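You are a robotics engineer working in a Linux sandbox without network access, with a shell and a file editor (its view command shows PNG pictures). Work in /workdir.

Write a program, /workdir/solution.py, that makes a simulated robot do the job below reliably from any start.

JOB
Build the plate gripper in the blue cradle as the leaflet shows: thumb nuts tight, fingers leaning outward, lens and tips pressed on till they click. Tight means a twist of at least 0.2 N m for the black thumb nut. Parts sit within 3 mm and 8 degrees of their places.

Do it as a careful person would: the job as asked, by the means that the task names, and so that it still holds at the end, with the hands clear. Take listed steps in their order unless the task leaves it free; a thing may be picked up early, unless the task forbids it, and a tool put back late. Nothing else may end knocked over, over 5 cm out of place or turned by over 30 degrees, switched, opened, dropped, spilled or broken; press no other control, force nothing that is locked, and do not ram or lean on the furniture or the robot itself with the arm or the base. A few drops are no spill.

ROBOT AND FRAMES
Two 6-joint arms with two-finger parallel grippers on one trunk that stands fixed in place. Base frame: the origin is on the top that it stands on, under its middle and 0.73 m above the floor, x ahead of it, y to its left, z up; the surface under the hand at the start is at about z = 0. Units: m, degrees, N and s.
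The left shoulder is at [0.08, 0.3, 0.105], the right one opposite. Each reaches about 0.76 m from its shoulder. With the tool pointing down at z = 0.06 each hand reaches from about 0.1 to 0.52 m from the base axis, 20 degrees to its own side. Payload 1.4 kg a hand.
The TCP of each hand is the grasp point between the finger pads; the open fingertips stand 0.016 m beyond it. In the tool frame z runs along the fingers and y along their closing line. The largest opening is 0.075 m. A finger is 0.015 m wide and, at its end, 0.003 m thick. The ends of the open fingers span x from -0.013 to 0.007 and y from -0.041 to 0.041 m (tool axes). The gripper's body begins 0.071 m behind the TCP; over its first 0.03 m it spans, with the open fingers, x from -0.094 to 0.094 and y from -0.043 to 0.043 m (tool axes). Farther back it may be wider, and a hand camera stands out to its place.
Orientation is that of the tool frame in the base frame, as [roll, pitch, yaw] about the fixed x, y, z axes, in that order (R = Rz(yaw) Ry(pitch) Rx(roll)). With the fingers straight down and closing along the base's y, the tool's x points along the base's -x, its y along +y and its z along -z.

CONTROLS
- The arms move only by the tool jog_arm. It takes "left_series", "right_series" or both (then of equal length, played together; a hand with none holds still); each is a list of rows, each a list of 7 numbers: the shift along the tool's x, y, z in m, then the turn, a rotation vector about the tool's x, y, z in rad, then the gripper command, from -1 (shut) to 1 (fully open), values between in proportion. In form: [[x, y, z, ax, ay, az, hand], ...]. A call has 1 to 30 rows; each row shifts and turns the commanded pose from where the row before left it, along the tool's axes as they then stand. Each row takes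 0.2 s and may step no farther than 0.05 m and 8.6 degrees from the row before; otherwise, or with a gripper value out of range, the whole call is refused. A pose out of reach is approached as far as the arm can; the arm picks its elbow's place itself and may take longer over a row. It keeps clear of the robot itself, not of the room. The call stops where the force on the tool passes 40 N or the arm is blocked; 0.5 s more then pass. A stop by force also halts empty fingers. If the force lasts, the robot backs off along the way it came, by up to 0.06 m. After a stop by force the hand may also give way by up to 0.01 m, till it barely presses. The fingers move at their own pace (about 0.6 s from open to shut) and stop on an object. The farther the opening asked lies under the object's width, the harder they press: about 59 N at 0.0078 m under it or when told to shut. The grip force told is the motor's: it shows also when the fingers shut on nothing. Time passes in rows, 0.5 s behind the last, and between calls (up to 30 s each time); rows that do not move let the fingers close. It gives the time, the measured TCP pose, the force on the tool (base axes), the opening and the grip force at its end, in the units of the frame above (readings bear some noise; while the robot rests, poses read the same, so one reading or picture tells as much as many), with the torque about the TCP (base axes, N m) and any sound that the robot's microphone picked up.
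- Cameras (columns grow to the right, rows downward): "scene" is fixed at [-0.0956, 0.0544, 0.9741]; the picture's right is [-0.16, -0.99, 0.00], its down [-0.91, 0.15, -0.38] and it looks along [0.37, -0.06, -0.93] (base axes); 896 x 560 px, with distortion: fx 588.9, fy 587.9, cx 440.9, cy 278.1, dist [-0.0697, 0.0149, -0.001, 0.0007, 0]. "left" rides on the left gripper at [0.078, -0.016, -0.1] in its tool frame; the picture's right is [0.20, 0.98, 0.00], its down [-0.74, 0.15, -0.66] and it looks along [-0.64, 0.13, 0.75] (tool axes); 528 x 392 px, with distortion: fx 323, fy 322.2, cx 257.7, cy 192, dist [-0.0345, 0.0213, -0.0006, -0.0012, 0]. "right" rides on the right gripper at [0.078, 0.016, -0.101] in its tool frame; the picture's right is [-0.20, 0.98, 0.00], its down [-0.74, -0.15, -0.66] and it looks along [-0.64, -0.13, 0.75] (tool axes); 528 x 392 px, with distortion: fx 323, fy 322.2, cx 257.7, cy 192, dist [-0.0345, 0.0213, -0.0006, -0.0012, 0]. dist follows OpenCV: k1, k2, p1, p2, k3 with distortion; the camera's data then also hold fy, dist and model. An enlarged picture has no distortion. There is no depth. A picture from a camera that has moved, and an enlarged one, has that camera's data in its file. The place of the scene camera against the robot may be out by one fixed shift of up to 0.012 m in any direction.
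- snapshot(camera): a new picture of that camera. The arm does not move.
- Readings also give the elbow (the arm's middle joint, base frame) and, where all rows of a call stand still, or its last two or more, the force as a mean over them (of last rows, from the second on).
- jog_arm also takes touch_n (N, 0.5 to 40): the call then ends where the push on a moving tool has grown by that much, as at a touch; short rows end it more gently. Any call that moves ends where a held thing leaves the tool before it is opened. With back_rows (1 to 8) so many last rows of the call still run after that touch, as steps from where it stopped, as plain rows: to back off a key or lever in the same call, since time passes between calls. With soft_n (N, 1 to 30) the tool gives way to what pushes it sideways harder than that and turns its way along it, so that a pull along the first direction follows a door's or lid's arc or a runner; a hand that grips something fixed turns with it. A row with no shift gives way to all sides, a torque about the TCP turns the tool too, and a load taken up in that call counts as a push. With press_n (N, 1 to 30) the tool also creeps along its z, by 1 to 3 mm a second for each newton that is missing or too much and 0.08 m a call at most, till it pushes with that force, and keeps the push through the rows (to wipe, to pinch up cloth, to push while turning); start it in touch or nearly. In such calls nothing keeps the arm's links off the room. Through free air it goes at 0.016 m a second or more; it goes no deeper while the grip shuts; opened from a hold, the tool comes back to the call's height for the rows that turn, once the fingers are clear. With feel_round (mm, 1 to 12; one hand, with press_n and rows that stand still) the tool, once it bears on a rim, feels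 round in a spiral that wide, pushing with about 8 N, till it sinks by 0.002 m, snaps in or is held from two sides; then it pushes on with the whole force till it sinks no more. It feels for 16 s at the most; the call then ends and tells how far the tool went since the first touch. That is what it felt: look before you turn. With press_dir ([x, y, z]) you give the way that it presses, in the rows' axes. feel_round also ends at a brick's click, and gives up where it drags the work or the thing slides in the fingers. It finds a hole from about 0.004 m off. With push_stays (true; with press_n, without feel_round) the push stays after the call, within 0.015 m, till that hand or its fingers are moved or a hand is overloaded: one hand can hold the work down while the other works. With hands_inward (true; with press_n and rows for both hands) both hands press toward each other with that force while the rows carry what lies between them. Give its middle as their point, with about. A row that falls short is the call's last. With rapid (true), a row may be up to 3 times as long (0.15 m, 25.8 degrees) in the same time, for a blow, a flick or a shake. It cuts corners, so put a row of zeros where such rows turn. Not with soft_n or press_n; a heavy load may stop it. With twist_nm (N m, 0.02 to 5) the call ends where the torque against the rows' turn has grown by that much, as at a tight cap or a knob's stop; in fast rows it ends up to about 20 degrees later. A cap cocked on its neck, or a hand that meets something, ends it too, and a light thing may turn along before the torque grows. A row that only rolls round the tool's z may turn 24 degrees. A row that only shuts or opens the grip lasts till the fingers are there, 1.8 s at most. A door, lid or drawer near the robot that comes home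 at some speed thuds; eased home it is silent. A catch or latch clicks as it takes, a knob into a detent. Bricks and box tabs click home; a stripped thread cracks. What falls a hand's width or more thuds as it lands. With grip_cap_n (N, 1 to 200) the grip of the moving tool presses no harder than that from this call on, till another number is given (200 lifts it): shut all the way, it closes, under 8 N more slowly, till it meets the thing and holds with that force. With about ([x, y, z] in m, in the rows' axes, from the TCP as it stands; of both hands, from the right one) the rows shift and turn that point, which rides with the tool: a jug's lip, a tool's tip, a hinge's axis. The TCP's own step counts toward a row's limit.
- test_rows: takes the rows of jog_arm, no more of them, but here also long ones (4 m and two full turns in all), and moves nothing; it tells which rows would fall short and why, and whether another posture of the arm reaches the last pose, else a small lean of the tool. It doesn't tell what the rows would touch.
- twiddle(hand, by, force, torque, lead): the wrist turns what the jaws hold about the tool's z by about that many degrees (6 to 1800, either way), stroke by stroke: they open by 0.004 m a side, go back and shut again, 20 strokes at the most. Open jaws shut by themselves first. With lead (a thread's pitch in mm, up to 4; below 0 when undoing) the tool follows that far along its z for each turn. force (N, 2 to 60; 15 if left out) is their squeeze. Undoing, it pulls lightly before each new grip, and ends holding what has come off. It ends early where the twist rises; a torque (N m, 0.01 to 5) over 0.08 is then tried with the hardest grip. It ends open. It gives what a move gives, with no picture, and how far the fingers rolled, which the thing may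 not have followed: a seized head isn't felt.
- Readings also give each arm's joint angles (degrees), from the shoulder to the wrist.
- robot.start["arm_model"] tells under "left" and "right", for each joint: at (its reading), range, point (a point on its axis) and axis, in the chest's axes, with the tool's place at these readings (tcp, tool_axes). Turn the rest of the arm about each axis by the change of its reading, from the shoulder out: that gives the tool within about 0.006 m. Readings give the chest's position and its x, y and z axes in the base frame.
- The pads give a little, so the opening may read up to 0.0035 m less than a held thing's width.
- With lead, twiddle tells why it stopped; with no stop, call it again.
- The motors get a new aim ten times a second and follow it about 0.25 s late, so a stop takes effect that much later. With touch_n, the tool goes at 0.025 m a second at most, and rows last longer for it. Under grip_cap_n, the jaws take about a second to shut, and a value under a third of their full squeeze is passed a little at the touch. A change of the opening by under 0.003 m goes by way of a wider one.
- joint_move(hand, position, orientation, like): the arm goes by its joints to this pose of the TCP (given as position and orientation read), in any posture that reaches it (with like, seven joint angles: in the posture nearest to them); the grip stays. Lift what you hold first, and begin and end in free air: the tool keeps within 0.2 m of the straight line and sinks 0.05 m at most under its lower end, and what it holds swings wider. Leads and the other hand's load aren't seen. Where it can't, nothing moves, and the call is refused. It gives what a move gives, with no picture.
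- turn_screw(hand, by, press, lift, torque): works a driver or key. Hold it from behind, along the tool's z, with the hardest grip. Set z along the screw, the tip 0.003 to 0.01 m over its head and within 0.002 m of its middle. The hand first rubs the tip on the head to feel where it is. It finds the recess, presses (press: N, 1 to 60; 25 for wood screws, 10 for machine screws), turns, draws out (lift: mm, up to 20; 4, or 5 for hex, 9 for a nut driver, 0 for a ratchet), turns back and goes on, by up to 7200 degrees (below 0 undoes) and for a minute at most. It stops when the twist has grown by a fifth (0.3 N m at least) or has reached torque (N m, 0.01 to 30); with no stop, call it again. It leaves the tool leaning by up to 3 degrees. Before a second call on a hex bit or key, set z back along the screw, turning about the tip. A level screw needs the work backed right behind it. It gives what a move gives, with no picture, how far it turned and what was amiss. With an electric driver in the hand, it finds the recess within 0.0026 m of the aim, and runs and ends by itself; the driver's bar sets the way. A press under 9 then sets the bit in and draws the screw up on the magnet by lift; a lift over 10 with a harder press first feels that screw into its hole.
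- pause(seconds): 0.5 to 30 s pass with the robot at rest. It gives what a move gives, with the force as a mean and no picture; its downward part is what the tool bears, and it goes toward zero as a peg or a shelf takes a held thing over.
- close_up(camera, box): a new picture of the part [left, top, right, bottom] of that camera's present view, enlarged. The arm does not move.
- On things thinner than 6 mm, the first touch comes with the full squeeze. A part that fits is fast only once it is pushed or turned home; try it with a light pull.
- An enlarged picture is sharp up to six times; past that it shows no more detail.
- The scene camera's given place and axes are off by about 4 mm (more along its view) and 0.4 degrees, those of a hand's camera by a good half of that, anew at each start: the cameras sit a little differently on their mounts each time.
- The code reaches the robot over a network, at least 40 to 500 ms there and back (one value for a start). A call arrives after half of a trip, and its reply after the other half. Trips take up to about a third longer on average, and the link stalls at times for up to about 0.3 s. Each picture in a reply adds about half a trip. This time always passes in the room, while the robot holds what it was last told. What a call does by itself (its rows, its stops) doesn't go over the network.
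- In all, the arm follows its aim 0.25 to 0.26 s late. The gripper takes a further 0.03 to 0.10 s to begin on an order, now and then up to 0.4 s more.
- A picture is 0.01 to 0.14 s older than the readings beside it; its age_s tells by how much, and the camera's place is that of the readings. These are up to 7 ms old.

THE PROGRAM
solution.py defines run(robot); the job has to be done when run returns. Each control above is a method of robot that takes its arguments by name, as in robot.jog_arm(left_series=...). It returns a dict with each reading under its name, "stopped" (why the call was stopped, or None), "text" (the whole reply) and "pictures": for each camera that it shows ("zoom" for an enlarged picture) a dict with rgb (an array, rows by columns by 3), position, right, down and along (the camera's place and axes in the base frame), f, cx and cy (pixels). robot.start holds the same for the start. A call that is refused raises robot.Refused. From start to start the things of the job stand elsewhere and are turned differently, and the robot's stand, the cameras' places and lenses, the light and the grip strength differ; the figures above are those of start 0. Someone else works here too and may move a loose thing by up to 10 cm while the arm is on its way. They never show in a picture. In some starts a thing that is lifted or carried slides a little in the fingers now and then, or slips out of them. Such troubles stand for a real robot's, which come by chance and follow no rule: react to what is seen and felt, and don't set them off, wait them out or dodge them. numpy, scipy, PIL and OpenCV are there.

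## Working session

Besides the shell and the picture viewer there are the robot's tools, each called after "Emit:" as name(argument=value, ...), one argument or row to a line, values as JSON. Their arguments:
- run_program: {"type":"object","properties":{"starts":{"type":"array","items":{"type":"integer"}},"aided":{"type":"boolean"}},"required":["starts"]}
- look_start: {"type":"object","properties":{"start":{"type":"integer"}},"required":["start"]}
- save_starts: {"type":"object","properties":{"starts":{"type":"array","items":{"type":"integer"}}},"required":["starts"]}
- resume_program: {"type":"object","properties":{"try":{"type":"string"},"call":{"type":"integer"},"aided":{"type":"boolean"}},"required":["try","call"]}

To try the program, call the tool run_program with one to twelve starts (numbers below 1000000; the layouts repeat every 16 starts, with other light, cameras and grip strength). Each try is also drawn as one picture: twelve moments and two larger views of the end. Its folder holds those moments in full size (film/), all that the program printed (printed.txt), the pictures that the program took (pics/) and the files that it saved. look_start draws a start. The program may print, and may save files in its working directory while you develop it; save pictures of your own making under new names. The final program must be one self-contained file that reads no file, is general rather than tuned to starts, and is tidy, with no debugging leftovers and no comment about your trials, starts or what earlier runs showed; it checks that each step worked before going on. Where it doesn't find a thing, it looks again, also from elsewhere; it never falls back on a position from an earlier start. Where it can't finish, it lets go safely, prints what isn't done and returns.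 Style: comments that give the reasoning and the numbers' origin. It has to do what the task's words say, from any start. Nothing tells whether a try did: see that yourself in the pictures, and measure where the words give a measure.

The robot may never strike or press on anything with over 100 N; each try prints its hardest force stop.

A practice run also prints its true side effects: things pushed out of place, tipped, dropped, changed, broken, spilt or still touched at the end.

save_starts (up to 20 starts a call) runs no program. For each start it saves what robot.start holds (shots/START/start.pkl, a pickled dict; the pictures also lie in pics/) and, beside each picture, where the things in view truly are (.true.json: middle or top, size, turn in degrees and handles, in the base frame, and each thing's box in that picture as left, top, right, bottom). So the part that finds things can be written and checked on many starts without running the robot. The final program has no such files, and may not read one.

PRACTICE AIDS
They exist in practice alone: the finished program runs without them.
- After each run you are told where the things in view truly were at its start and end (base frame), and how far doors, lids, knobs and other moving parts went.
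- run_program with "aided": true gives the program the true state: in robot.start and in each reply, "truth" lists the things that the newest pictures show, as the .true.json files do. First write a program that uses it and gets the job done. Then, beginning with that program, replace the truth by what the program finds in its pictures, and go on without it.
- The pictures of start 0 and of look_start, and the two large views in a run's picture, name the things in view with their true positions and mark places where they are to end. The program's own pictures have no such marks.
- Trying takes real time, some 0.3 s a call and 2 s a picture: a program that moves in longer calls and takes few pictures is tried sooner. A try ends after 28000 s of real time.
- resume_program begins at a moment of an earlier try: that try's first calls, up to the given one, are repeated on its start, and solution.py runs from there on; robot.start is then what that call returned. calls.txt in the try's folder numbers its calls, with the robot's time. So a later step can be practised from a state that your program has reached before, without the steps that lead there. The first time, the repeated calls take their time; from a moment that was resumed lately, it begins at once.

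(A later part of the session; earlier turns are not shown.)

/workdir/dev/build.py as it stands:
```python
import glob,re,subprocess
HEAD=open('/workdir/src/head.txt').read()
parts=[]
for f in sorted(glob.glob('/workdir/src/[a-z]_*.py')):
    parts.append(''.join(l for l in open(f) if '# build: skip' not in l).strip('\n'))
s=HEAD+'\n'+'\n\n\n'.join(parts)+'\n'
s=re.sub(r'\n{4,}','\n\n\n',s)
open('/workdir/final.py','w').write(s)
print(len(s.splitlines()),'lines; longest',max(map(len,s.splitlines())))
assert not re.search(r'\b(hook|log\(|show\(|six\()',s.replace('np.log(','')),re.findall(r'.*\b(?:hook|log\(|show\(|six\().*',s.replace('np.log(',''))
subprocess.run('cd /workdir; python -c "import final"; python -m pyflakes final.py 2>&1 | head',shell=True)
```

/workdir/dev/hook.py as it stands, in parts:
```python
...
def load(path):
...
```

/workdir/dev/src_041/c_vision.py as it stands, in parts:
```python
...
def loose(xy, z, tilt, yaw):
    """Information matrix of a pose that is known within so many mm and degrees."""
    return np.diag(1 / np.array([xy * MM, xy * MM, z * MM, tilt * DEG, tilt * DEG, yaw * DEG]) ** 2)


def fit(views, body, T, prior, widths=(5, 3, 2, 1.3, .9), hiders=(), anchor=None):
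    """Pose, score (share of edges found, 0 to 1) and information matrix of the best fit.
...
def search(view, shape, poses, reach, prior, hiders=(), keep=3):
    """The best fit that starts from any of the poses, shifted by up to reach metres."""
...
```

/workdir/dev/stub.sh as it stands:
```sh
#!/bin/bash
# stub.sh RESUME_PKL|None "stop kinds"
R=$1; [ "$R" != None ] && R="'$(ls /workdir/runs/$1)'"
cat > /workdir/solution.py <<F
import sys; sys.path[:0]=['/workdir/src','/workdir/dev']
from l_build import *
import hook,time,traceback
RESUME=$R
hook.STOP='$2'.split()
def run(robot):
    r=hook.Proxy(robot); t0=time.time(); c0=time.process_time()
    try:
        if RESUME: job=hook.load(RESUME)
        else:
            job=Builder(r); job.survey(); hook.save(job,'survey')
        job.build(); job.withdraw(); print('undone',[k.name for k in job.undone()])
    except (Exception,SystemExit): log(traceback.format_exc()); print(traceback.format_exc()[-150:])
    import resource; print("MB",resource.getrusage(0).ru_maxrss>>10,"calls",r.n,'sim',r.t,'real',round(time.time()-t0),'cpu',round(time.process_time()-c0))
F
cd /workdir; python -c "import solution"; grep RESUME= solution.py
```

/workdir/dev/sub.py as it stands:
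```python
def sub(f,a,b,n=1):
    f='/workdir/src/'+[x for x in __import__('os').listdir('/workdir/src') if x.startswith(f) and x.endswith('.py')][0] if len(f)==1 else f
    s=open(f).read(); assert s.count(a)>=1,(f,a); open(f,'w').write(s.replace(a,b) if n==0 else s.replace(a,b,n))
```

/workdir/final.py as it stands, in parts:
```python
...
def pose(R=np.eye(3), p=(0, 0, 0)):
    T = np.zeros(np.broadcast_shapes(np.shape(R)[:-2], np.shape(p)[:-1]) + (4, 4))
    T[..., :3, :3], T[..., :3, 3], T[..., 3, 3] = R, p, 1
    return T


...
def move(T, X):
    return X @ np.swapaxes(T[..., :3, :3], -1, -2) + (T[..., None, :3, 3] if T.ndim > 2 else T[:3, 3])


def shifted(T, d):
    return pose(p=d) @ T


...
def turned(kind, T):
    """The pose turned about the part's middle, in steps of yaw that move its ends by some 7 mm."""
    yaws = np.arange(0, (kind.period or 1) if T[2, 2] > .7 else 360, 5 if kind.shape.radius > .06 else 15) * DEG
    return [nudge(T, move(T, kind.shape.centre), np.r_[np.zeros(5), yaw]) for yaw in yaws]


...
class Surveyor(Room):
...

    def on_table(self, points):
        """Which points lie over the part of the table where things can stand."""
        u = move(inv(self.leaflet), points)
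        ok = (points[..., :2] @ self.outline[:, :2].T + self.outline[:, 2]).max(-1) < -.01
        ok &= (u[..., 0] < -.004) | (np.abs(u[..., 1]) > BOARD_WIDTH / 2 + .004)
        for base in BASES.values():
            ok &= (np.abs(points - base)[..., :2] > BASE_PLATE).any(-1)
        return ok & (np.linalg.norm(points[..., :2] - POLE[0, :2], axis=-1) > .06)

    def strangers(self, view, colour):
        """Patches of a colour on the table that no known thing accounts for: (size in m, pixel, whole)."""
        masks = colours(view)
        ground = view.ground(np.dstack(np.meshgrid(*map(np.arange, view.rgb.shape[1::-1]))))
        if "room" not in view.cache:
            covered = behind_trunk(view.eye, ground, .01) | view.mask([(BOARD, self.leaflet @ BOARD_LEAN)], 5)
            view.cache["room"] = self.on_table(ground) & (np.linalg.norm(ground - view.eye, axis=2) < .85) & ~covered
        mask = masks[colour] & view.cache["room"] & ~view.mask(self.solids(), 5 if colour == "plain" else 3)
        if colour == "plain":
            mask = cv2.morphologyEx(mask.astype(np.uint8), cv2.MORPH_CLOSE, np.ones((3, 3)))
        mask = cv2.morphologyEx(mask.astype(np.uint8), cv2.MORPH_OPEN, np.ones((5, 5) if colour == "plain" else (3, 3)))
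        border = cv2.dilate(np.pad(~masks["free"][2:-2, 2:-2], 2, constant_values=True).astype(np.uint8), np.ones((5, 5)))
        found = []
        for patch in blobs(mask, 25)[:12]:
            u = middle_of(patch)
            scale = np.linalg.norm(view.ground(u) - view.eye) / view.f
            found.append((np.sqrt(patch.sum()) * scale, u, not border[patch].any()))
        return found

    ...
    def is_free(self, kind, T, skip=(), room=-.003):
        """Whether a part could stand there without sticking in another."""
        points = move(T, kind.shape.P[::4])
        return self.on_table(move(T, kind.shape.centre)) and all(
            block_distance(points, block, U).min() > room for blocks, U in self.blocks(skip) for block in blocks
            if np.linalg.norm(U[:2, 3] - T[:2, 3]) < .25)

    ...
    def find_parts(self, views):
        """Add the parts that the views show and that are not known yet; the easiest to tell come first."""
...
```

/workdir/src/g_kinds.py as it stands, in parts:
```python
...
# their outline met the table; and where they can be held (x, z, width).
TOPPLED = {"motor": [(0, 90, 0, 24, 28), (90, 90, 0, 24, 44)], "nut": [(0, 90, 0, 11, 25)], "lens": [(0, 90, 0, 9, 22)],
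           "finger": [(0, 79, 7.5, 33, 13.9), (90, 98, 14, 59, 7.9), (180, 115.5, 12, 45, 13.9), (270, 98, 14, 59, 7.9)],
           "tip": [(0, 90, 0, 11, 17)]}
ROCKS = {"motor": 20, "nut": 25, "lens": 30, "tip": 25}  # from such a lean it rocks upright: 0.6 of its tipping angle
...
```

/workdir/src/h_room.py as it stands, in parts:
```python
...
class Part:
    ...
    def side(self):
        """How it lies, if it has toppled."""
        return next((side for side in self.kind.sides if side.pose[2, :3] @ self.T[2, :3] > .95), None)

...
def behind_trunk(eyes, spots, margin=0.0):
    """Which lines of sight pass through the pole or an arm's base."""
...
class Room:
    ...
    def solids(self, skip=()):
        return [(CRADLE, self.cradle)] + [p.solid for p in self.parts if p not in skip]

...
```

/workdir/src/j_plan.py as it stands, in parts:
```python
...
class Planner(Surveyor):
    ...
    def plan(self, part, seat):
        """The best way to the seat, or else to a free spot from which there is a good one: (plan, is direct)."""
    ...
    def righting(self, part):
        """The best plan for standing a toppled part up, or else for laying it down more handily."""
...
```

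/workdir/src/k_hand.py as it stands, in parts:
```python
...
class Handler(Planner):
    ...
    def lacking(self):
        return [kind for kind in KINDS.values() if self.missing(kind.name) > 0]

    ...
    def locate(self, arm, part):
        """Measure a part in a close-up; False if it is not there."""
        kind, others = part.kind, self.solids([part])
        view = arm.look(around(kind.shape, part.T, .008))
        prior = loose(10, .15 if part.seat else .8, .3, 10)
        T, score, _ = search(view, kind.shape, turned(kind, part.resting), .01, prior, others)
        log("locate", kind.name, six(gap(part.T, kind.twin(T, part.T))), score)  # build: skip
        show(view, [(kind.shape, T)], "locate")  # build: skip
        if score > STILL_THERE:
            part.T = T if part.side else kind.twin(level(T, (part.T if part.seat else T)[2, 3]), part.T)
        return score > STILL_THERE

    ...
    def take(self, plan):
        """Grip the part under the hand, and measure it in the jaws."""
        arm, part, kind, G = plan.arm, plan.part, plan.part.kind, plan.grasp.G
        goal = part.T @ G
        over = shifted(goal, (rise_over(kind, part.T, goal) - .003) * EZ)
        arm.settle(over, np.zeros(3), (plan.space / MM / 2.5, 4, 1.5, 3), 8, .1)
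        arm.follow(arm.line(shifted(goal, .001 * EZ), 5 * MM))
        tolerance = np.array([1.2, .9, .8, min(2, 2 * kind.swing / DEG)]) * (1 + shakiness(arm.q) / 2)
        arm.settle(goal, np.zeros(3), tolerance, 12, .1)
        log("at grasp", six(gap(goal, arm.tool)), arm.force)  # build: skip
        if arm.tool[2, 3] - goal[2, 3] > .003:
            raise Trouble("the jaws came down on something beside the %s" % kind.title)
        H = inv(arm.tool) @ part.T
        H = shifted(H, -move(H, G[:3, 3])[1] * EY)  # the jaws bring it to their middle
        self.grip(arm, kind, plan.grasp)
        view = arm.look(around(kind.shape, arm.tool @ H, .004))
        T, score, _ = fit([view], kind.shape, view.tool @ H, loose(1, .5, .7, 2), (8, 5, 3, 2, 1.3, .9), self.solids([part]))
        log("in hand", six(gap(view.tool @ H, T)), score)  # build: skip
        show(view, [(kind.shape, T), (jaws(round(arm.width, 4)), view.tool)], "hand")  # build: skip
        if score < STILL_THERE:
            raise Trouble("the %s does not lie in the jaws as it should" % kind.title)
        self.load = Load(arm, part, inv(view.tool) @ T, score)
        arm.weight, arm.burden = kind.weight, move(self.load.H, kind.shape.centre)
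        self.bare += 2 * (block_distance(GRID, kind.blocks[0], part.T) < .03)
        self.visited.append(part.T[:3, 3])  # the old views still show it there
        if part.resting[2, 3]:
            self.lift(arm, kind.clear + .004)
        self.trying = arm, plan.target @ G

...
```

View /workdir/pics/m0.png

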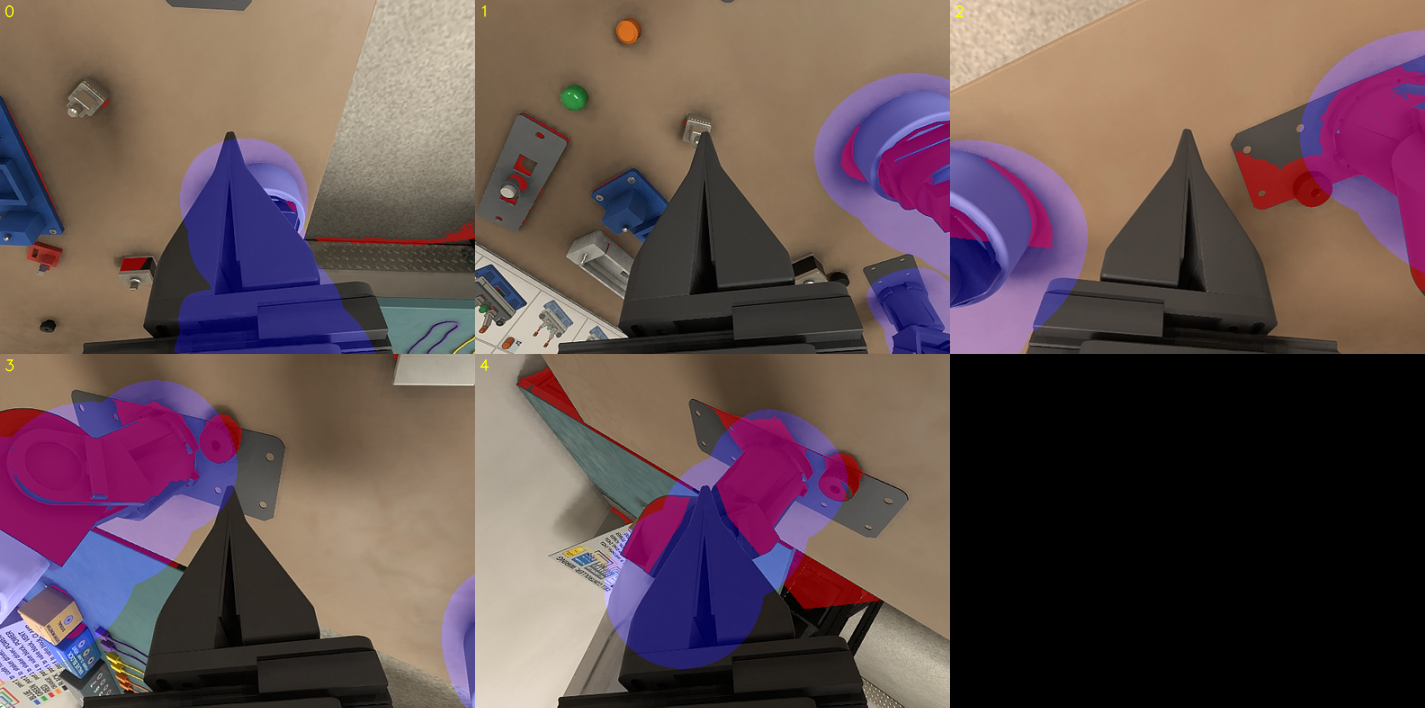

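```bash
cd /workdir/dev; python - <<'E'
from sub import sub
sub('g','''"nut": [(0, 90, 0, 11, 25)], "lens": [(0, 90, 0, 9, 22)],
''','''"nut": [(0, 51, 0, 10, 25), (0, 90, 0, 11, 25)],
''')
sub('g','''           "tip": [(0, 90, 0, 11, 17)]}''','''           "lens": [(0, 90, 0, 9, 22)], "tip": [(0, 90, 0, 11, 17)]}''')
sub('k','''        T, score, _ = search(view, kind.shape, turned(kind, part.resting), .01, prior, others)
''','''        middle = move(part.T, kind.shape.centre) * [1, 1, 0]  # from afar, one way of lying looks like another
        starts = [shifted(side.pose, middle - move(side.pose, kind.shape.centre) * [1, 1, 0]) for side in kind.sides]
        T, score, _ = max((search(view, kind.shape, turned(kind, start), .01, prior, others)
                           for start in (starts if part.side else [part.resting])), key=lambda f: f[1])
''')
sub('k','''        T, score, _ = fit([view], kind.shape, view.tool @ H, loose(1, .5, .7, 2), (8, 5, 3, 2, 1.3, .9), self.solids([part]))
''','''        prior, others = loose(1, .5, .7, 2), self.solids([part])
        T, score, _ = fit([view], kind.shape, view.tool @ H, prior, (8, 5, 3, 2, 1.3, .9), others)
        if score < FOUND:  # the jaws may have pushed it farther than that fit looks
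            T, score, _ = max((T, score, _), search(view, kind.shape, [view.tool @ H], .003, prior, others), key=lambda f: f[1])
''')
sub('i','''    def on_table(self, points):
        """Which points lie over the part of the table where things can stand."""''','''    def on_table(self, points, plates=False):
        """Which points lie over the part of the table where things can stand, with or without the arms' plates."""''')
sub('i','''        for base in BASES.values():
            ok &= (np.abs(points - base)''','''        for base in () if plates else BASES.values():
            ok &= (np.abs(points - base)''')
sub('i','''        if "room" not in view.cache:
            covered = behind_trunk(view.eye, ground, .01) | view.mask([(BOARD, self.leaflet @ BOARD_LEAN)], 5)
            view.cache["room"] = self.on_table(ground) & (np.linalg.norm(ground - view.eye, axis=2) < .85) & ~covered
        mask = masks[colour] & view.cache["room"] & ~view.mask(self.solids(), 5 if colour == "plain" else 3)
''','''        if "room" not in view.cache:
            covered = behind_trunk(view.eye, ground, .01) | view.mask([(BOARD, self.leaflet @ BOARD_LEAN)], 5)
            near = np.linalg.norm(ground - view.eye, axis=2) < .85
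            view.cache["room"] = {plates: self.on_table(ground, plates) & near & ~covered for plates in (False, True)}
        room = view.cache["room"][colour in HUES]  # on the grey plates only a hue stands out
        mask = masks[colour] & room & ~view.mask(self.solids(), 5 if colour == "plain" else 3)
''')
sub('i','''self.on_table(move(T, kind.shape.centre)) and all(''','''self.on_table(move(T, kind.shape.centre), True) and all(''')
E
grep -n "^HUES" -A2 ../src/*.py; grep -n "def forget" -A6 ../src/c_vision.py; cat > q36.py <<'E'
from ld import *
from q31 import view_of
k=KINDS['nut']; print([(s.pose[2,:3],move(s.pose,k.shape.centre)) for s in k.sides])
E
DR=1 python - <<'E'
from ld import *
k=KINDS['nut']; print([(s.pose[2,:3],move(s.pose,k.shape.centre)*1e3) for s in k.sides])
for r in ('043_start2','043_start9'):
    job=hook.load(sorted(glob.glob('/workdir/runs/%s/s*found.pkl'%r))[-1]); print(len(job.views),[k.name for k in job.lacking()])
    job.find_parts(job.views); p=job.parts[-1]; print(p.kind.name,p.T[:3,2:].T,p.score)
    if p.side:
        t=time.time(); plan=job.righting(p); print(plan.arm.hand,plan.grasp.family,plan.cost,plan.target[:3,2:].T,time.time()-t)
E
```

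```text
../src/f_table.py:10:HUES = {"red": (-30, 22), "orange": (38, 67), "gold": (67, 100), "green": (125, 180), "blue": (-160, -110)}
../src/f_table.py-11-
../src/f_table.py-12-
65:    def forget(self):
66-        """Free the memory of all but the masks."""
67-        self.cache = {key: value for key, value in self.cache.items() if key in ("colours", "room")}
68-
69-    def peaks(self, u, n, reach, blur):
70-        """Offsets and strengths (0 to 1) of the edges along the normals n through the pixels u."""
71-        k = np.arange(-reach - 1, reach + 2)
[(array([-0.78,  0.  ,  0.63]), array([ 6.37,  0.  , 12.26])), (array([-1.,  0.,  0.]), array([ 8.2 ,  0.  , 12.54]))]
6 ['nut']
nut [[-0.49 -0.6   0.63]
 [ 0.14  0.14  0.01]] 0.5792162624344663
left (8, 0, np.float64(7.89559259750515), 25, 0) 1.0041747016734597 [[ 0.17 -0.    0.98]
 [ 0.5   0.3   0.  ]] 2.1140520572662354
6 ['nut']
nut [[-0.75  0.15  0.64]
 [ 0.37  0.22  0.01]] 0.48432794553305747
left (12, 0, np.float64(7.89559259750515), 25, 0) 0.9029464057767048 [[-0.08 -0.04  1.  ]
 [ 0.26  0.22  0.  ]] 2.0564630031585693
```

```bash
cd /workdir/dev; python build.py; python lint.py; cp -r ../src src_045; ./stub.sh None none
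```

```text
python3.13: No module named pyflakes
2439 lines; longest 132
unused globals {'run'}
unused attrs {'force'}
unknown attrs {'PRIOR'}
longest 132 lines 2439
unused local ground_map {'n'}
unused local blobs {'n'}
unused local sight_seat {'score'}
RESUME=None
```

Emit:
run_program(
  starts=[141,157,173,40,41,42,43,44,46,47,48,49],
)

```text
start 141: the program ran to its end; ended at 1851 s after 707 calls; force stops 0; side effects: none; picture: runs/045_start141/film.png
truly, at the start (base frame, m): drive motor middle [0.266, -0.294, 0.025], turned -176.0 degrees; gripper housing middle [0.249, 0.035, 0.02], turned 30.0 degrees; crank disc middle [0.467, -0.069, 0.008], turned 170.0 degrees; gripper cover middle [0.462, -0.474, 0.014], turned -104.0 degrees; jaw slider middle [0.369, -0.051, 0.017], turned -154.0 degrees; gripper finger middle [0.52, -0.138, 0.032], turned -171.0 degrees; jaw slider middle [0.545, -0.232, 0.017], turned -60.0 degrees; gripper finger middle [0.653, -0.339, 0.032], turned 171.0 degrees; lamp lens middle [0.621, -0.28, 0.009], turned 140.0 degrees; black thumb nut middle [0.277, 0.211, 0.008], turned 164.0 degrees; finger tip middle [0.556, -0.087, 0.009], turned 146.0 degrees; black thumb nut middle [0.312, -0.017, 0.008], turned -64.0 degrees; finger tip middle [0.751, -0.141, 0.009], turned -131.0 degrees; leaflet middle [0.604, 0.08, 0.133], turned -45.0 degrees
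truly, at the end (base frame, m): gripper housing middle [0.364, -0.159, 0.062], turned -45.0 degrees; gripper cover middle [0.363, -0.159, 0.08], turned -45.0 degrees; jaw slider middle [0.38, -0.176, 0.076], turned -46.0 degrees; gripper finger middle [0.338, -0.133, 0.112], turned 133.0 degrees; jaw slider middle [0.347, -0.143, 0.076], turned 134.0 degrees; gripper finger middle [0.389, -0.185, 0.112], turned -46.0 degrees; lamp lens middle [0.363, -0.159, 0.095], turned 174.0 degrees; black thumb nut middle [0.309, -0.104, 0.081], turned 96.0 degrees; finger tip middle [0.396, -0.192, 0.142], turned 131.0 degrees; black thumb nut middle [0.419, -0.214, 0.081], turned -159.0 degrees; finger tip middle [0.331, -0.126, 0.142], turned -126.0 degrees
undone []
MB 279 calls 707 sim 1850.8 real 2691 cpu 194

start 157: the program ran to its end; ended at 1683 s after 702 calls; force stops 0; side effects: none; picture: runs/045_start157/film.png
truly, at the start (base frame, m): drive motor middle [0.266, -0.294, 0.025], turned -176.0 degrees; gripper housing middle [0.249, 0.035, 0.02], turned 30.0 degrees; crank disc middle [0.467, -0.069, 0.008], turned 170.0 degrees; gripper cover middle [0.462, -0.474, 0.014], turned -104.0 degrees; jaw slider middle [0.369, -0.051, 0.017], turned -154.0 degrees; gripper finger middle [0.52, -0.138, 0.032], turned -171.0 degrees; jaw slider middle [0.545, -0.232, 0.017], turned -60.0 degrees; gripper finger middle [0.653, -0.339, 0.032], turned 171.0 degrees; lamp lens middle [0.621, -0.28, 0.009], turned 140.0 degrees; black thumb nut middle [0.277, 0.211, 0.008], turned 164.0 degrees; finger tip middle [0.556, -0.087, 0.009], turned 146.0 degrees; black thumb nut middle [0.312, -0.017, 0.008], turned -64.0 degrees; finger tip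 middle [0.751, -0.141, 0.009], turned -131.0 degrees; leaflet middle [0.604, 0.08, 0.133], turned -45.0 degrees
truly, at the end (base frame, m): gripper housing middle [0.364, -0.159, 0.062], turned -45.0 degrees; gripper cover middle [0.363, -0.159, 0.08], turned -45.0 degrees; jaw slider middle [0.38, -0.176, 0.076], turned -44.0 degrees; gripper finger middle [0.339, -0.134, 0.112], turned 134.0 degrees; gripper finger middle [0.389, -0.185, 0.112], turned -44.0 degrees; lamp lens middle [0.363, -0.159, 0.095], turned 164.0 degrees; black thumb nut middle [0.309, -0.104, 0.081], turned 113.0 degrees; finger tip middle [0.396, -0.192, 0.142], turned 132.0 degrees; black thumb nut middle [0.419, -0.214, 0.081], turned -156.0 degrees; finger tip middle [0.332, -0.126, 0.142], turned -113.0 degrees
undone []
MB 275 calls 702 sim 1683.2 real 2627 cpu 211

start 173: the program ran to its end; ended at 1607 s after 717 calls; force stops 0; side effects: none; picture: runs/045_start173/film.png
truly, at the start (base frame, m): drive motor middle [0.266, -0.294, 0.025], turned -176.0 degrees; gripper housing middle [0.249, 0.035, 0.02], turned 30.0 degrees; crank disc middle [0.467, -0.069, 0.008], turned 170.0 degrees; gripper cover middle [0.462, -0.474, 0.014], turned -104.0 degrees; jaw slider middle [0.369, -0.051, 0.017], turned -154.0 degrees; gripper finger middle [0.52, -0.138, 0.032], turned -171.0 degrees; jaw slider middle [0.545, -0.232, 0.017], turned -60.0 degrees; gripper finger middle [0.653, -0.339, 0.032], turned 171.0 degrees; lamp lens middle [0.621, -0.28, 0.009], turned 140.0 degrees; black thumb nut middle [0.277, 0.211, 0.008], turned 164.0 degrees; finger tip middle [0.556, -0.087, 0.009], turned 146.0 degrees; black thumb nut middle [0.312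, -0.017, 0.008], turned -64.0 degrees; finger tip middle [0.751, -0.141, 0.009], turned -131.0 degrees; leaflet middle [0.604, 0.08, 0.133], turned -45.0 degrees
truly, at the end (base frame, m): gripper housing middle [0.364, -0.159, 0.062], turned -45.0 degrees; gripper cover middle [0.363, -0.159, 0.08], turned -45.0 degrees; jaw slider middle [0.38, -0.175, 0.076], turned -46.0 degrees; gripper finger middle [0.388, -0.185, 0.112], turned -46.0 degrees; gripper finger middle [0.338, -0.133, 0.112], turned 134.0 degrees; lamp lens middle [0.363, -0.159, 0.095], turned 173.0 degrees; black thumb nut middle [0.309, -0.104, 0.081], turned 94.0 degrees; finger tip middle [0.331, -0.126, 0.142], turned 148.0 degrees; black thumb nut middle [0.419, -0.214, 0.081], turned -123.0 degrees; finger tip middle [0.395, -0.192, 0.142], turned -130.0 degrees
undone []
MB 274 calls 717 sim 1607.0 real 2535 cpu 211

start 40: the program ran to its end; ended at 1426 s after 697 calls; force stops 0; side effects: none; picture: runs/045_start40/film.png
truly, at the start (base frame, m): drive motor middle [0.184, 0.113, 0.025], turned 161.0 degrees; gripper housing middle [0.263, 0.011, 0.02], turned 47.0 degrees; crank disc middle [0.33, -0.264, 0.008], turned -165.0 degrees; gripper cover middle [0.338, -0.433, 0.014], turned -166.0 degrees; jaw slider middle [0.623, -0.432, 0.017], turned 56.0 degrees; gripper finger middle [0.498, -0.141, 0.032], turned -10.0 degrees; jaw slider middle [0.542, -0.257, 0.017], turned -132.0 degrees; gripper finger middle [0.507, -0.392, 0.032], turned 161.0 degrees; lamp lens middle [0.368, 0.091, 0.009], turned -21.0 degrees; black thumb nut middle [0.405, -0.034, 0.008], turned -36.0 degrees; finger tip middle [0.454, 0.024, 0.009], turned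 -71.0 degrees; black thumb nut middle [0.234, -0.143, 0.008], turned -3.0 degrees; finger tip middle [0.508, -0.006, 0.009], turned 171.0 degrees; leaflet middle [0.604, 0.08, 0.133], turned -45.0 degrees
truly, at the end (base frame, m): drive motor middle [0.364, -0.159, 0.033], turned -45.0 degrees; gripper housing middle [0.364, -0.159, 0.062], turned -45.0 degrees; gripper cover middle [0.364, -0.159, 0.08], turned -45.0 degrees; jaw slider middle [0.348, -0.142, 0.076], turned 135.0 degrees; gripper finger middle [0.389, -0.184, 0.112], turned -45.0 degrees; jaw slider middle [0.38, -0.175, 0.076], turned -45.0 degrees; gripper finger middle [0.338, -0.133, 0.112], turned 135.0 degrees; lamp lens middle [0.364, -0.159, 0.095], turned -44.0 degrees; black thumb nut middle [0.419, -0.214, 0.081], turned -88.0 degrees; finger tip middle [0.331, -0.126, 0.142], turned -84.0 degrees; black thumb nut middle [0.309, -0.104, 0.081], turned -92.0 degrees; finger tip middle [0.396, -0.191, 0.142], turned 162.0 degrees
undone []
MB 278 calls 697 sim 1426.1 real 2369 cpu 185

start 41: the program ran to its end; ended at 1525 s after 680 calls; force stops 0; side effects: none; picture: runs/045_start41/film.png
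truly, at the start (base frame, m): drive motor middle [0.4, 0.142, 0.025], turned -19.0 degrees; gripper housing middle [0.248, 0.123, 0.02], turned -149.0 degrees; crank disc middle [0.453, 0.216, 0.008], turned -108.0 degrees; gripper cover middle [0.135, -0.088, 0.014], turned -71.0 degrees; gripper finger middle [0.385, -0.398, 0.032], turned -135.0 degrees; jaw slider middle [0.408, -0.153, 0.017], turned 127.0 degrees; gripper finger middle [0.478, -0.118, 0.032], turned 41.0 degrees; lamp lens middle [0.358, -0.217, 0.009], turned -63.0 degrees; black thumb nut middle [0.232, 0.273, 0.008], turned -142.0 degrees; finger tip middle [0.393, 0.051, 0.009], turned -144.0 degrees; black thumb nut middle [0.283, 0.334, 0.008], turned -56.0 degrees; finger tip middle [0.37, -0.311, 0.009], turned 46.0 degrees; leaflet middle [0.634, -0.02, 0.133], turned -90.0 degrees
truly, at the end (base frame, m): drive motor middle [0.295, -0.02, 0.033], turned -90.0 degrees; gripper housing middle [0.295, -0.02, 0.062], turned 90.0 degrees; crank disc middle [0.294, -0.02, 0.058], turned -90.0 degrees; gripper cover middle [0.294, -0.02, 0.08], turned -90.0 degrees; gripper finger middle [0.294, 0.016, 0.112], turned 90.0 degrees; jaw slider middle [0.294, 0.003, 0.076], turned 90.0 degrees; gripper finger middle [0.294, -0.056, 0.112], turned -90.0 degrees; lamp lens middle [0.294, -0.02, 0.095], turned -36.0 degrees; black thumb nut middle [0.295, -0.098, 0.081], turned 113.0 degrees; finger tip middle [0.294, -0.066, 0.142], turned -163.0 degrees; black thumb nut middle [0.295, 0.058, 0.081], turned -144.0 degrees; finger tip middle [0.294, 0.026, 0.142], turned 98.0 degrees; teach pin middle [0.365, -0.64, 0.03], turned -90.0 degrees; level probe middle [0.405, -0.64, 0.03],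 turned -90.0 degrees; tool module middle [0.26, -0.721, 0.021], turned -84.0 degrees; solvent bottle middle [0.445, -0.64, 0.036], turned -90.0 degrees
undone []
MB 304 calls 680 sim 1525.4 real 2543 cpu 215

start 42: the program ran to its end; ended at 2071 s after 707 calls; force stops 0; side effects: none; picture: runs/045_start42/film.png
truly, at the start (base frame, m): drive motor middle [0.205, 0.15, 0.025], turned -24.0 degrees; gripper housing middle [0.236, 0.046, 0.02], turned -168.0 degrees; crank disc middle [0.462, 0.105, 0.008], turned 98.0 degrees; gripper cover middle [0.231, -0.336, 0.014], turned -6.0 degrees; jaw slider middle [0.433, -0.052, 0.017], turned 16.0 degrees; gripper finger middle [0.241, -0.247, 0.032], turned 170.0 degrees; jaw slider middle [0.159, -0.071, 0.017], turned -173.0 degrees; gripper finger middle [0.438, -0.299, 0.032], turned -156.0 degrees; lamp lens middle [0.496, -0.241, 0.009], turned 166.0 degrees; black thumb nut middle [0.392, 0.12, 0.008], turned -107.0 degrees; finger tip middle [0.501, -0.291, 0.009], turned -171.0 degrees; black thumb nut middle [0.43, -0.147, 0.008], turned 62.0 degrees; finger tip middle [0.362, -0.288, 0.009], turned 85.0 degrees; leaflet middle [0.634, -0.12, 0.133], turned -90.0 degrees
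truly, at the end (base frame, m): drive motor middle [0.295, -0.12, 0.033], turned -90.0 degrees; gripper housing middle [0.295, -0.12, 0.062], turned -90.0 degrees; crank disc middle [0.295, -0.12, 0.058], turned 89.0 degrees; gripper cover middle [0.294, -0.12, 0.08], turned 90.0 degrees; jaw slider middle [0.294, -0.144, 0.076], turned -90.0 degrees; gripper finger middle [0.241, -0.247, 0.032], turned 170.0 degrees; jaw slider middle [0.294, -0.096, 0.076], turned 90.0 degrees; gripper finger middle [0.438, -0.299, 0.032], turned -156.0 degrees; lamp lens middle [0.496, -0.241, 0.009], turned 166.0 degrees; black thumb nut middle [0.306, -0.198, 0.084], turned 118.0 degrees; finger tip middle [0.501, -0.291, 0.009], turned -171.0 degrees; black thumb nut middle [0.296, -0.042, 0.081], turned 50.0 degrees; finger tip middle [0.362, -0.288, 0.009], turned 85.0 degrees; leaflet middle [0.634, -0.12, 0.133], turned -90.0 degrees; standard vial middle [0.285, -0.74, 0.033], turned -90.0 degrees; standard vial middle [0.325, -0.74, 0.033], turned -90.0 degrees
Setback: the thumb nut does not sit in its place
Setback: the thumb nut is not to be found
Setback: the thumb nut is not to be found
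Setback: the thumb nut is not to be found
Setback: the thumb nut is not to be found
Setback: the thumb nut is not to be found
Setback: the thumb nut is not to be found
Setback: the thumb nut is not to be found
Setback: the thumb nut is not to be found
Setback: the thumb nut is not to be found
"/workdir/src/l_build.py", line 345, in build
    raise Trouble("too many goes at the %s" % kind.title)
e_arm.Trouble: too many goes at the thumb nut

MB 447 calls 707 sim 2070.8 real 2953 cpu 542

start 43: the program ran to its end; ended at 1601 s after 689 calls; force stops 0; side effects: none; picture: runs/045_start43/film.png
truly, at the start (base frame, m): drive motor middle [0.197, 0.339, 0.025], turned -92.0 degrees; gripper housing middle [0.128, 0.116, 0.02], turned -108.0 degrees; crank disc middle [0.332, 0.35, 0.008], turned 25.0 degrees; gripper cover middle [0.38, -0.125, 0.014], turned -2.0 degrees; jaw slider middle [0.403, 0.081, 0.017], turned -33.0 degrees; gripper finger middle [0.464, 0.146, 0.032], turned 84.0 degrees; jaw slider middle [0.297, 0.246, 0.017], turned 112.0 degrees; gripper finger middle [0.525, -0.159, 0.032], turned -122.0 degrees; lamp lens middle [0.08, -0.118, 0.009], turned 95.0 degrees; black thumb nut middle [0.412, 0.312, 0.008], turned -127.0 degrees; finger tip middle [0.186, -0.077, 0.009], turned 85.0 degrees; black thumb nut middle [0.404, 0.468, 0.008], turned -128.0 degrees; finger tip middle [0.39, 0.231, 0.009], turned 38.0 degrees; solvent bottle middle [0.445, -0.54, 0.036], turned -90.0 degrees; leaflet middle [0.629, 0.096, 0.133], turned -89.0 degrees
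truly, at the end (base frame, m): drive motor middle [0.295, 0.08, 0.033], turned 90.0 degrees; gripper housing middle [0.295, 0.08, 0.062], turned -90.0 degrees; crank disc middle [0.295, 0.08, 0.058], turned 90.0 degrees; gripper cover middle [0.294, 0.079, 0.08], turned 90.0 degrees; jaw slider middle [0.294, 0.103, 0.076], turned 90.0 degrees; gripper finger middle [0.294, 0.044, 0.112], turned -90.0 degrees; jaw slider middle [0.294, 0.057, 0.076], turned -90.0 degrees; gripper finger middle [0.294, 0.117, 0.112], turned 90.0 degrees; lamp lens middle [0.294, 0.079, 0.095], turned 94.0 degrees; black thumb nut middle [0.295, 0.158, 0.081], turned 138.0 degrees; finger tip middle [0.294, 0.034, 0.142], turned 112.0 degrees; black thumb nut middle [0.294, 0.002, 0.081], turned 97.0 degrees; finger tip middle [0.294, 0.127, 0.142], turned 18.0 degrees; standard vial middle [0.325, -0.54, 0.033], turned -90.0 degrees; teach pin middle [0.365, -0.54, 0.03], turned -90.0 degrees; tool module middle [0.26, -0.621, 0.021], turned -84.0 degrees
Setback: the arm fell short
Setback: the arm fell short
Setback: the arm fell short
Setback: the arm fell short
undone []
MB 293 calls 686 sim 1600.7 real 2451 cpu 215

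start 44: the program ran to its end; ended at 1443 s after 672 calls; force stops 0; side effects: none; picture: runs/045_start44/film.png
truly, at the start (base frame, m): drive motor middle [0.427, 0.364, 0.025], turned -61.0 degrees; gripper housing middle [0.386, -0.124, 0.02], turned -82.0 degrees; crank disc middle [0.346, 0.283, 0.008], turned 72.0 degrees; gripper cover middle [0.268, -0.269, 0.014], turned -100.0 degrees; jaw slider middle [0.517, 0.253, 0.017], turned 56.0 degrees; gripper finger middle [0.443, -0.326, 0.032], turned 98.0 degrees; jaw slider middle [0.469, -0.181, 0.017], turned -70.0 degrees; gripper finger middle [0.479, -0.253, 0.032], turned -126.0 degrees; lamp lens middle [0.227, -0.076, 0.009], turned 117.0 degrees; black thumb nut middle [0.309, 0.14, 0.008], turned -144.0 degrees; finger tip middle [0.458, -0.079, 0.009], turned 5.0 degrees; black thumb nut middle [0.247, 0.138, 0.008], turned -35.0 degrees; finger tip middle [0.366, -0.27, 0.009], turned 120.0 degrees; leaflet middle [0.629, -0.027, 0.133], turned -89.0 degrees; level probe middle [0.405, -0.64, 0.03], turned -90.0 degrees; teach pin middle [0.365, -0.64, 0.03], turned -90.0 degrees
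truly, at the end (base frame, m): drive motor middle [0.295, -0.02, 0.033], turned -90.0 degrees; gripper housing middle [0.295, -0.02, 0.062], turned -90.0 degrees; crank disc middle [0.295, -0.02, 0.058], turned 90.0 degrees; gripper cover middle [0.295, -0.02, 0.08], turned -90.0 degrees; jaw slider middle [0.295, -0.043, 0.076], turned -91.0 degrees; gripper finger middle [0.295, 0.016, 0.112], turned 90.0 degrees; jaw slider middle [0.295, 0.003, 0.076], turned 90.0 degrees; gripper finger middle [0.294, -0.056, 0.112], turned -91.0 degrees; lamp lens middle [0.295, -0.02, 0.095], turned 12.0 degrees; black thumb nut middle [0.295, 0.058, 0.081], turned 146.0 degrees; finger tip middle [0.295, 0.026, 0.142], turned 28.0 degrees; black thumb nut middle [0.295, -0.098, 0.081], turned -170.0 degrees; finger tip middle [0.294, -0.066, 0.142], turned 153.0 degrees; standard vial middle [0.285, -0.64, 0.033], turned -90.0 degrees; standard vial middle [0.325, -0.64, 0.033], turned -90.0 degrees; teach pin middle [0.365, -0.64, 0.03], turned -90.0 degrees
undone []
MB 288 calls 672 sim 1443.2 real 2388 cpu 187

start 46: the program ran to its end; ended at 1629 s after 766 calls; force stops 0; side effects: none; picture: runs/045_start46/film.png
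truly, at the start (base frame, m): drive motor middle [0.448, -0.17, 0.025], turned -48.0 degrees; gripper housing middle [0.33, -0.02, 0.02], turned 178.0 degrees; crank disc middle [0.253, 0.092, 0.008], turned -93.0 degrees; gripper cover middle [0.216, -0.569, 0.014], turned 172.0 degrees; jaw slider middle [0.479, -0.324, 0.017], turned -90.0 degrees; gripper finger middle [0.187, -0.247, 0.032], turned 124.0 degrees; jaw slider middle [0.527, 0.049, 0.017], turned -91.0 degrees; gripper finger middle [0.214, -0.322, 0.032], turned 22.0 degrees; lamp lens middle [0.371, -0.325, 0.009], turned 14.0 degrees; black thumb nut middle [0.401, -0.109, 0.008], turned -44.0 degrees; finger tip middle [0.423, -0.416, 0.009], turned -47.0 degrees; black thumb nut middle [0.432, 0.087, 0.008], turned -2.0 degrees; finger tip middle [0.422, -0.468, 0.009], turned 68.0 degrees; leaflet middle [0.634, -0.22, 0.133], turned -90.0 degrees
truly, at the end (base frame, m): drive motor middle [0.295, -0.22, 0.033], turned 90.0 degrees; gripper housing middle [0.295, -0.22, 0.062], turned -90.0 degrees; gripper cover middle [0.294, -0.22, 0.08], turned -90.0 degrees; jaw slider middle [0.295, -0.243, 0.076], turned -91.0 degrees; gripper finger middle [0.295, -0.256, 0.112], turned -90.0 degrees; jaw slider middle [0.294, -0.197, 0.076], turned 90.0 degrees; gripper finger middle [0.294, -0.184, 0.112], turned 90.0 degrees; lamp lens middle [0.294, -0.22, 0.095], turned 41.0 degrees; black thumb nut middle [0.295, -0.298, 0.081], turned -107.0 degrees; finger tip middle [0.295, -0.266, 0.142], turned -19.0 degrees; black thumb nut middle [0.295, -0.142, 0.081], turned -57.0 degrees; finger tip middle [0.294, -0.174, 0.142], turned 117.0 degrees
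Setback: stopped in row 10 (right hand): the held thing left the tool; the commanded pose is now the measured one
Setback: the arm fell short
Setback: stopped in row 9 (right hand): the held thing left the tool; the commanded pose is now the measured one
undone []
MB 262 calls 766 sim 1628.8 real 2670 cpu 256

start 47: the program ran to its end; ended at 1704 s after 716 calls; force stops 0; side effects: none; picture: runs/045_start47/film.png
truly, at the start (base frame, m): drive motor middle [0.363, 0.374, 0.025], turned -142.0 degrees; gripper housing middle [0.437, 0.121, 0.02], turned 104.0 degrees; crank disc middle [0.333, 0.245, 0.008], turned 58.0 degrees; gripper cover middle [0.468, -0.349, 0.014], turned 6.0 degrees; gripper finger middle [0.224, -0.228, 0.032], turned -42.0 degrees; jaw slider middle [0.359, -0.175, 0.017], turned 99.0 degrees; gripper finger middle [0.383, -0.09, 0.032], turned -148.0 degrees; lamp lens middle [0.284, -0.285, 0.009], turned -64.0 degrees; black thumb nut middle [0.2, 0.112, 0.008], turned 119.0 degrees; finger tip middle [0.41, -0.02, 0.009], turned -14.0 degrees; black thumb nut middle [0.189, 0.01, 0.008], turned 1.0 degrees; finger tip middle [0.47, -0.021, 0.009], turned -104.0 degrees; leaflet middle [0.607, -0.013, 0.133], turned -87.0 degrees; solvent bottle middle [0.445, -0.64, 0.036], turned -90.0 degrees; standard vial middle [0.285, -0.64, 0.033], turned -90.0 degrees; vial module middle [0.357, -0.723, 0.021], turned -93.0 degrees
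truly, at the end (base frame, m): drive motor middle [0.295, -0.02, 0.033], turned 90.0 degrees; gripper housing middle [0.295, -0.02, 0.062], turned 90.0 degrees; gripper cover middle [0.294, -0.021, 0.08], turned 90.0 degrees; jaw slider middle [0.294, 0.003, 0.076], turned 90.0 degrees; gripper finger middle [0.294, -0.057, 0.112], turned -90.0 degrees; jaw slider middle [0.294, -0.044, 0.076], turned -90.0 degrees; gripper finger middle [0.294, 0.016, 0.112], turned 90.0 degrees; lamp lens middle [0.294, -0.021, 0.095], turned -3.0 degrees; black thumb nut middle [0.295, -0.098, 0.081], turned 47.0 degrees; finger tip middle [0.294, -0.067, 0.142], turned -18.0 degrees; black thumb nut middle [0.295, 0.058, 0.081], turned -17.0 degrees; finger tip middle [0.294, 0.026, 0.142], turned -106.0 degrees; standard vial middle [0.325, -0.64, 0.033], turned -90.0 degrees; tool module middle [0.26, -0.721, 0.021], turned -84.0 degrees; solvent bottle middle [0.445, -0.64, 0.036], turned -90.0 degrees; vial module middle [0.357, -0.723, 0.021], turned -93.0 degrees
Setback: stopped in row 9 (left hand): the held thing left the tool; the commanded pose is now the measured one
Setback: stopped in row 12 (left hand): the held thing left the tool; the commanded pose is now the measured one
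undone []
MB 294 calls 716 sim 1703.8 real 2634 cpu 229

start 48: the program ran to its end; ended at 1536 s after 661 calls; force stops 0; side effects: none; picture: runs/045_start48/film.png
truly, at the start (base frame, m): drive motor middle [0.193, 0.126, 0.025], turned -164.0 degrees; gripper housing middle [0.323, 0.263, 0.02], turned -22.0 degrees; crank disc middle [0.406, 0.086, 0.008], turned 112.0 degrees; gripper cover middle [0.38, -0.088, 0.014], turned -82.0 degrees; jaw slider middle [0.472, -0.058, 0.017], turned -112.0 degrees; gripper finger middle [0.384, -0.281, 0.032], turned 104.0 degrees; jaw slider middle [0.386, -0.221, 0.017], turned -98.0 degrees; gripper finger middle [0.219, -0.21, 0.032], turned 161.0 degrees; lamp lens middle [0.18, -0.316, 0.009], turned 111.0 degrees; black thumb nut middle [0.322, 0.062, 0.008], turned -141.0 degrees; finger tip middle [0.359, -0.383, 0.009], turned -60.0 degrees; black thumb nut middle [0.441, -0.275, 0.008], turned 70.0 degrees; finger tip middle [0.505, -0.144, 0.009], turned -67.0 degrees; leaflet middle [0.634, -0.12, 0.133], turned -90.0 degrees
truly, at the end (base frame, m): drive motor middle [0.295, -0.12, 0.033], turned -90.0 degrees; gripper housing middle [0.295, -0.12, 0.062], turned -90.0 degrees; gripper cover middle [0.295, -0.12, 0.08], turned -90.0 degrees; jaw slider middle [0.295, -0.144, 0.076], turned -89.0 degrees; gripper finger middle [0.295, -0.084, 0.112], turned 90.0 degrees; jaw slider middle [0.295, -0.097, 0.076], turned 90.0 degrees; gripper finger middle [0.295, -0.157, 0.112], turned -89.0 degrees; lamp lens middle [0.295, -0.12, 0.095], turned -170.0 degrees; black thumb nut middle [0.295, -0.042, 0.081], turned 174.0 degrees; finger tip middle [0.295, -0.074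, 0.142], turned 3.0 degrees; black thumb nut middle [0.295, -0.198, 0.081], turned 39.0 degrees; finger tip middle [0.295, -0.167, 0.143], turned -106.0 degrees; standard vial middle [0.285, -0.74, 0.033], turned -90.0 degrees; standard vial middle [0.325, -0.74, 0.033], turned -90.0 degrees; teach pin middle [0.365, -0.74, 0.03], turned -90.0 degrees; solvent bottle middle [0.445, -0.74, 0.036], turned -90.0 degrees
Setback: the place for the housing is not to be made out
undone []
MB 286 calls 661 sim 1535.5 real 2444 cpu 207

start 49: the program ran to its end; ended at 1560 s after 684 calls; force stops 0; side effects: none; picture: runs/045_start49/film.png
truly, at the start (base frame, m): drive motor middle [0.164, 0.142, 0.025], turned 8.0 degrees; gripper housing middle [0.4, 0.023, 0.02], turned 88.0 degrees; crank disc middle [0.497, 0.185, 0.008], turned 143.0 degrees; gripper cover middle [0.388, -0.178, 0.014], turned 19.0 degrees; jaw slider middle [0.477, -0.346, 0.017], turned -33.0 degrees; gripper finger middle [0.321, -0.412, 0.032], turned 99.0 degrees; jaw slider middle [0.305, 0.13, 0.017], turned 152.0 degrees; gripper finger middle [0.168, -0.127, 0.032], turned -137.0 degrees; lamp lens middle [0.252, -0.213, 0.009], turned -130.0 degrees; black thumb nut middle [0.131, 0.198, 0.008], turned 5.0 degrees; finger tip middle [0.54, -0.33, 0.009], turned -148.0 degrees; black thumb nut middle [0.374, 0.355, 0.008], turned -105.0 degrees; leaflet middle [0.634, -0.02, 0.133], turned -90.0 degrees
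truly, at the end (base frame, m): drive motor middle [0.295, -0.02, 0.033], turned -90.0 degrees; gripper housing middle [0.295, -0.02, 0.062], turned 90.0 degrees; crank disc middle [0.295, -0.021, 0.058], turned 90.0 degrees; gripper cover middle [0.294, -0.02, 0.08], turned 90.0 degrees; gripper finger middle [0.294, -0.057, 0.112], turned -91.0 degrees; jaw slider middle [0.294, 0.002, 0.076], turned 90.0 degrees; gripper finger middle [0.294, 0.015, 0.112], turned 90.0 degrees; lamp lens middle [0.294, -0.02, 0.095], turned -106.0 degrees; black thumb nut middle [0.295, 0.058, 0.081], turned -65.0 degrees; finger tip middle [0.294, -0.067, 0.142], turned -105.0 degrees; black thumb nut middle [0.295, -0.098, 0.081], turned 149.0 degrees; finger tip middle [0.294, 0.025, 0.142], turned 141.0 degrees; tool module middle [0.26, -0.721, 0.021], turned -84.0 degrees
undone []
MB 289 calls 684 sim 1560.3 real 2444 cpu 192
```

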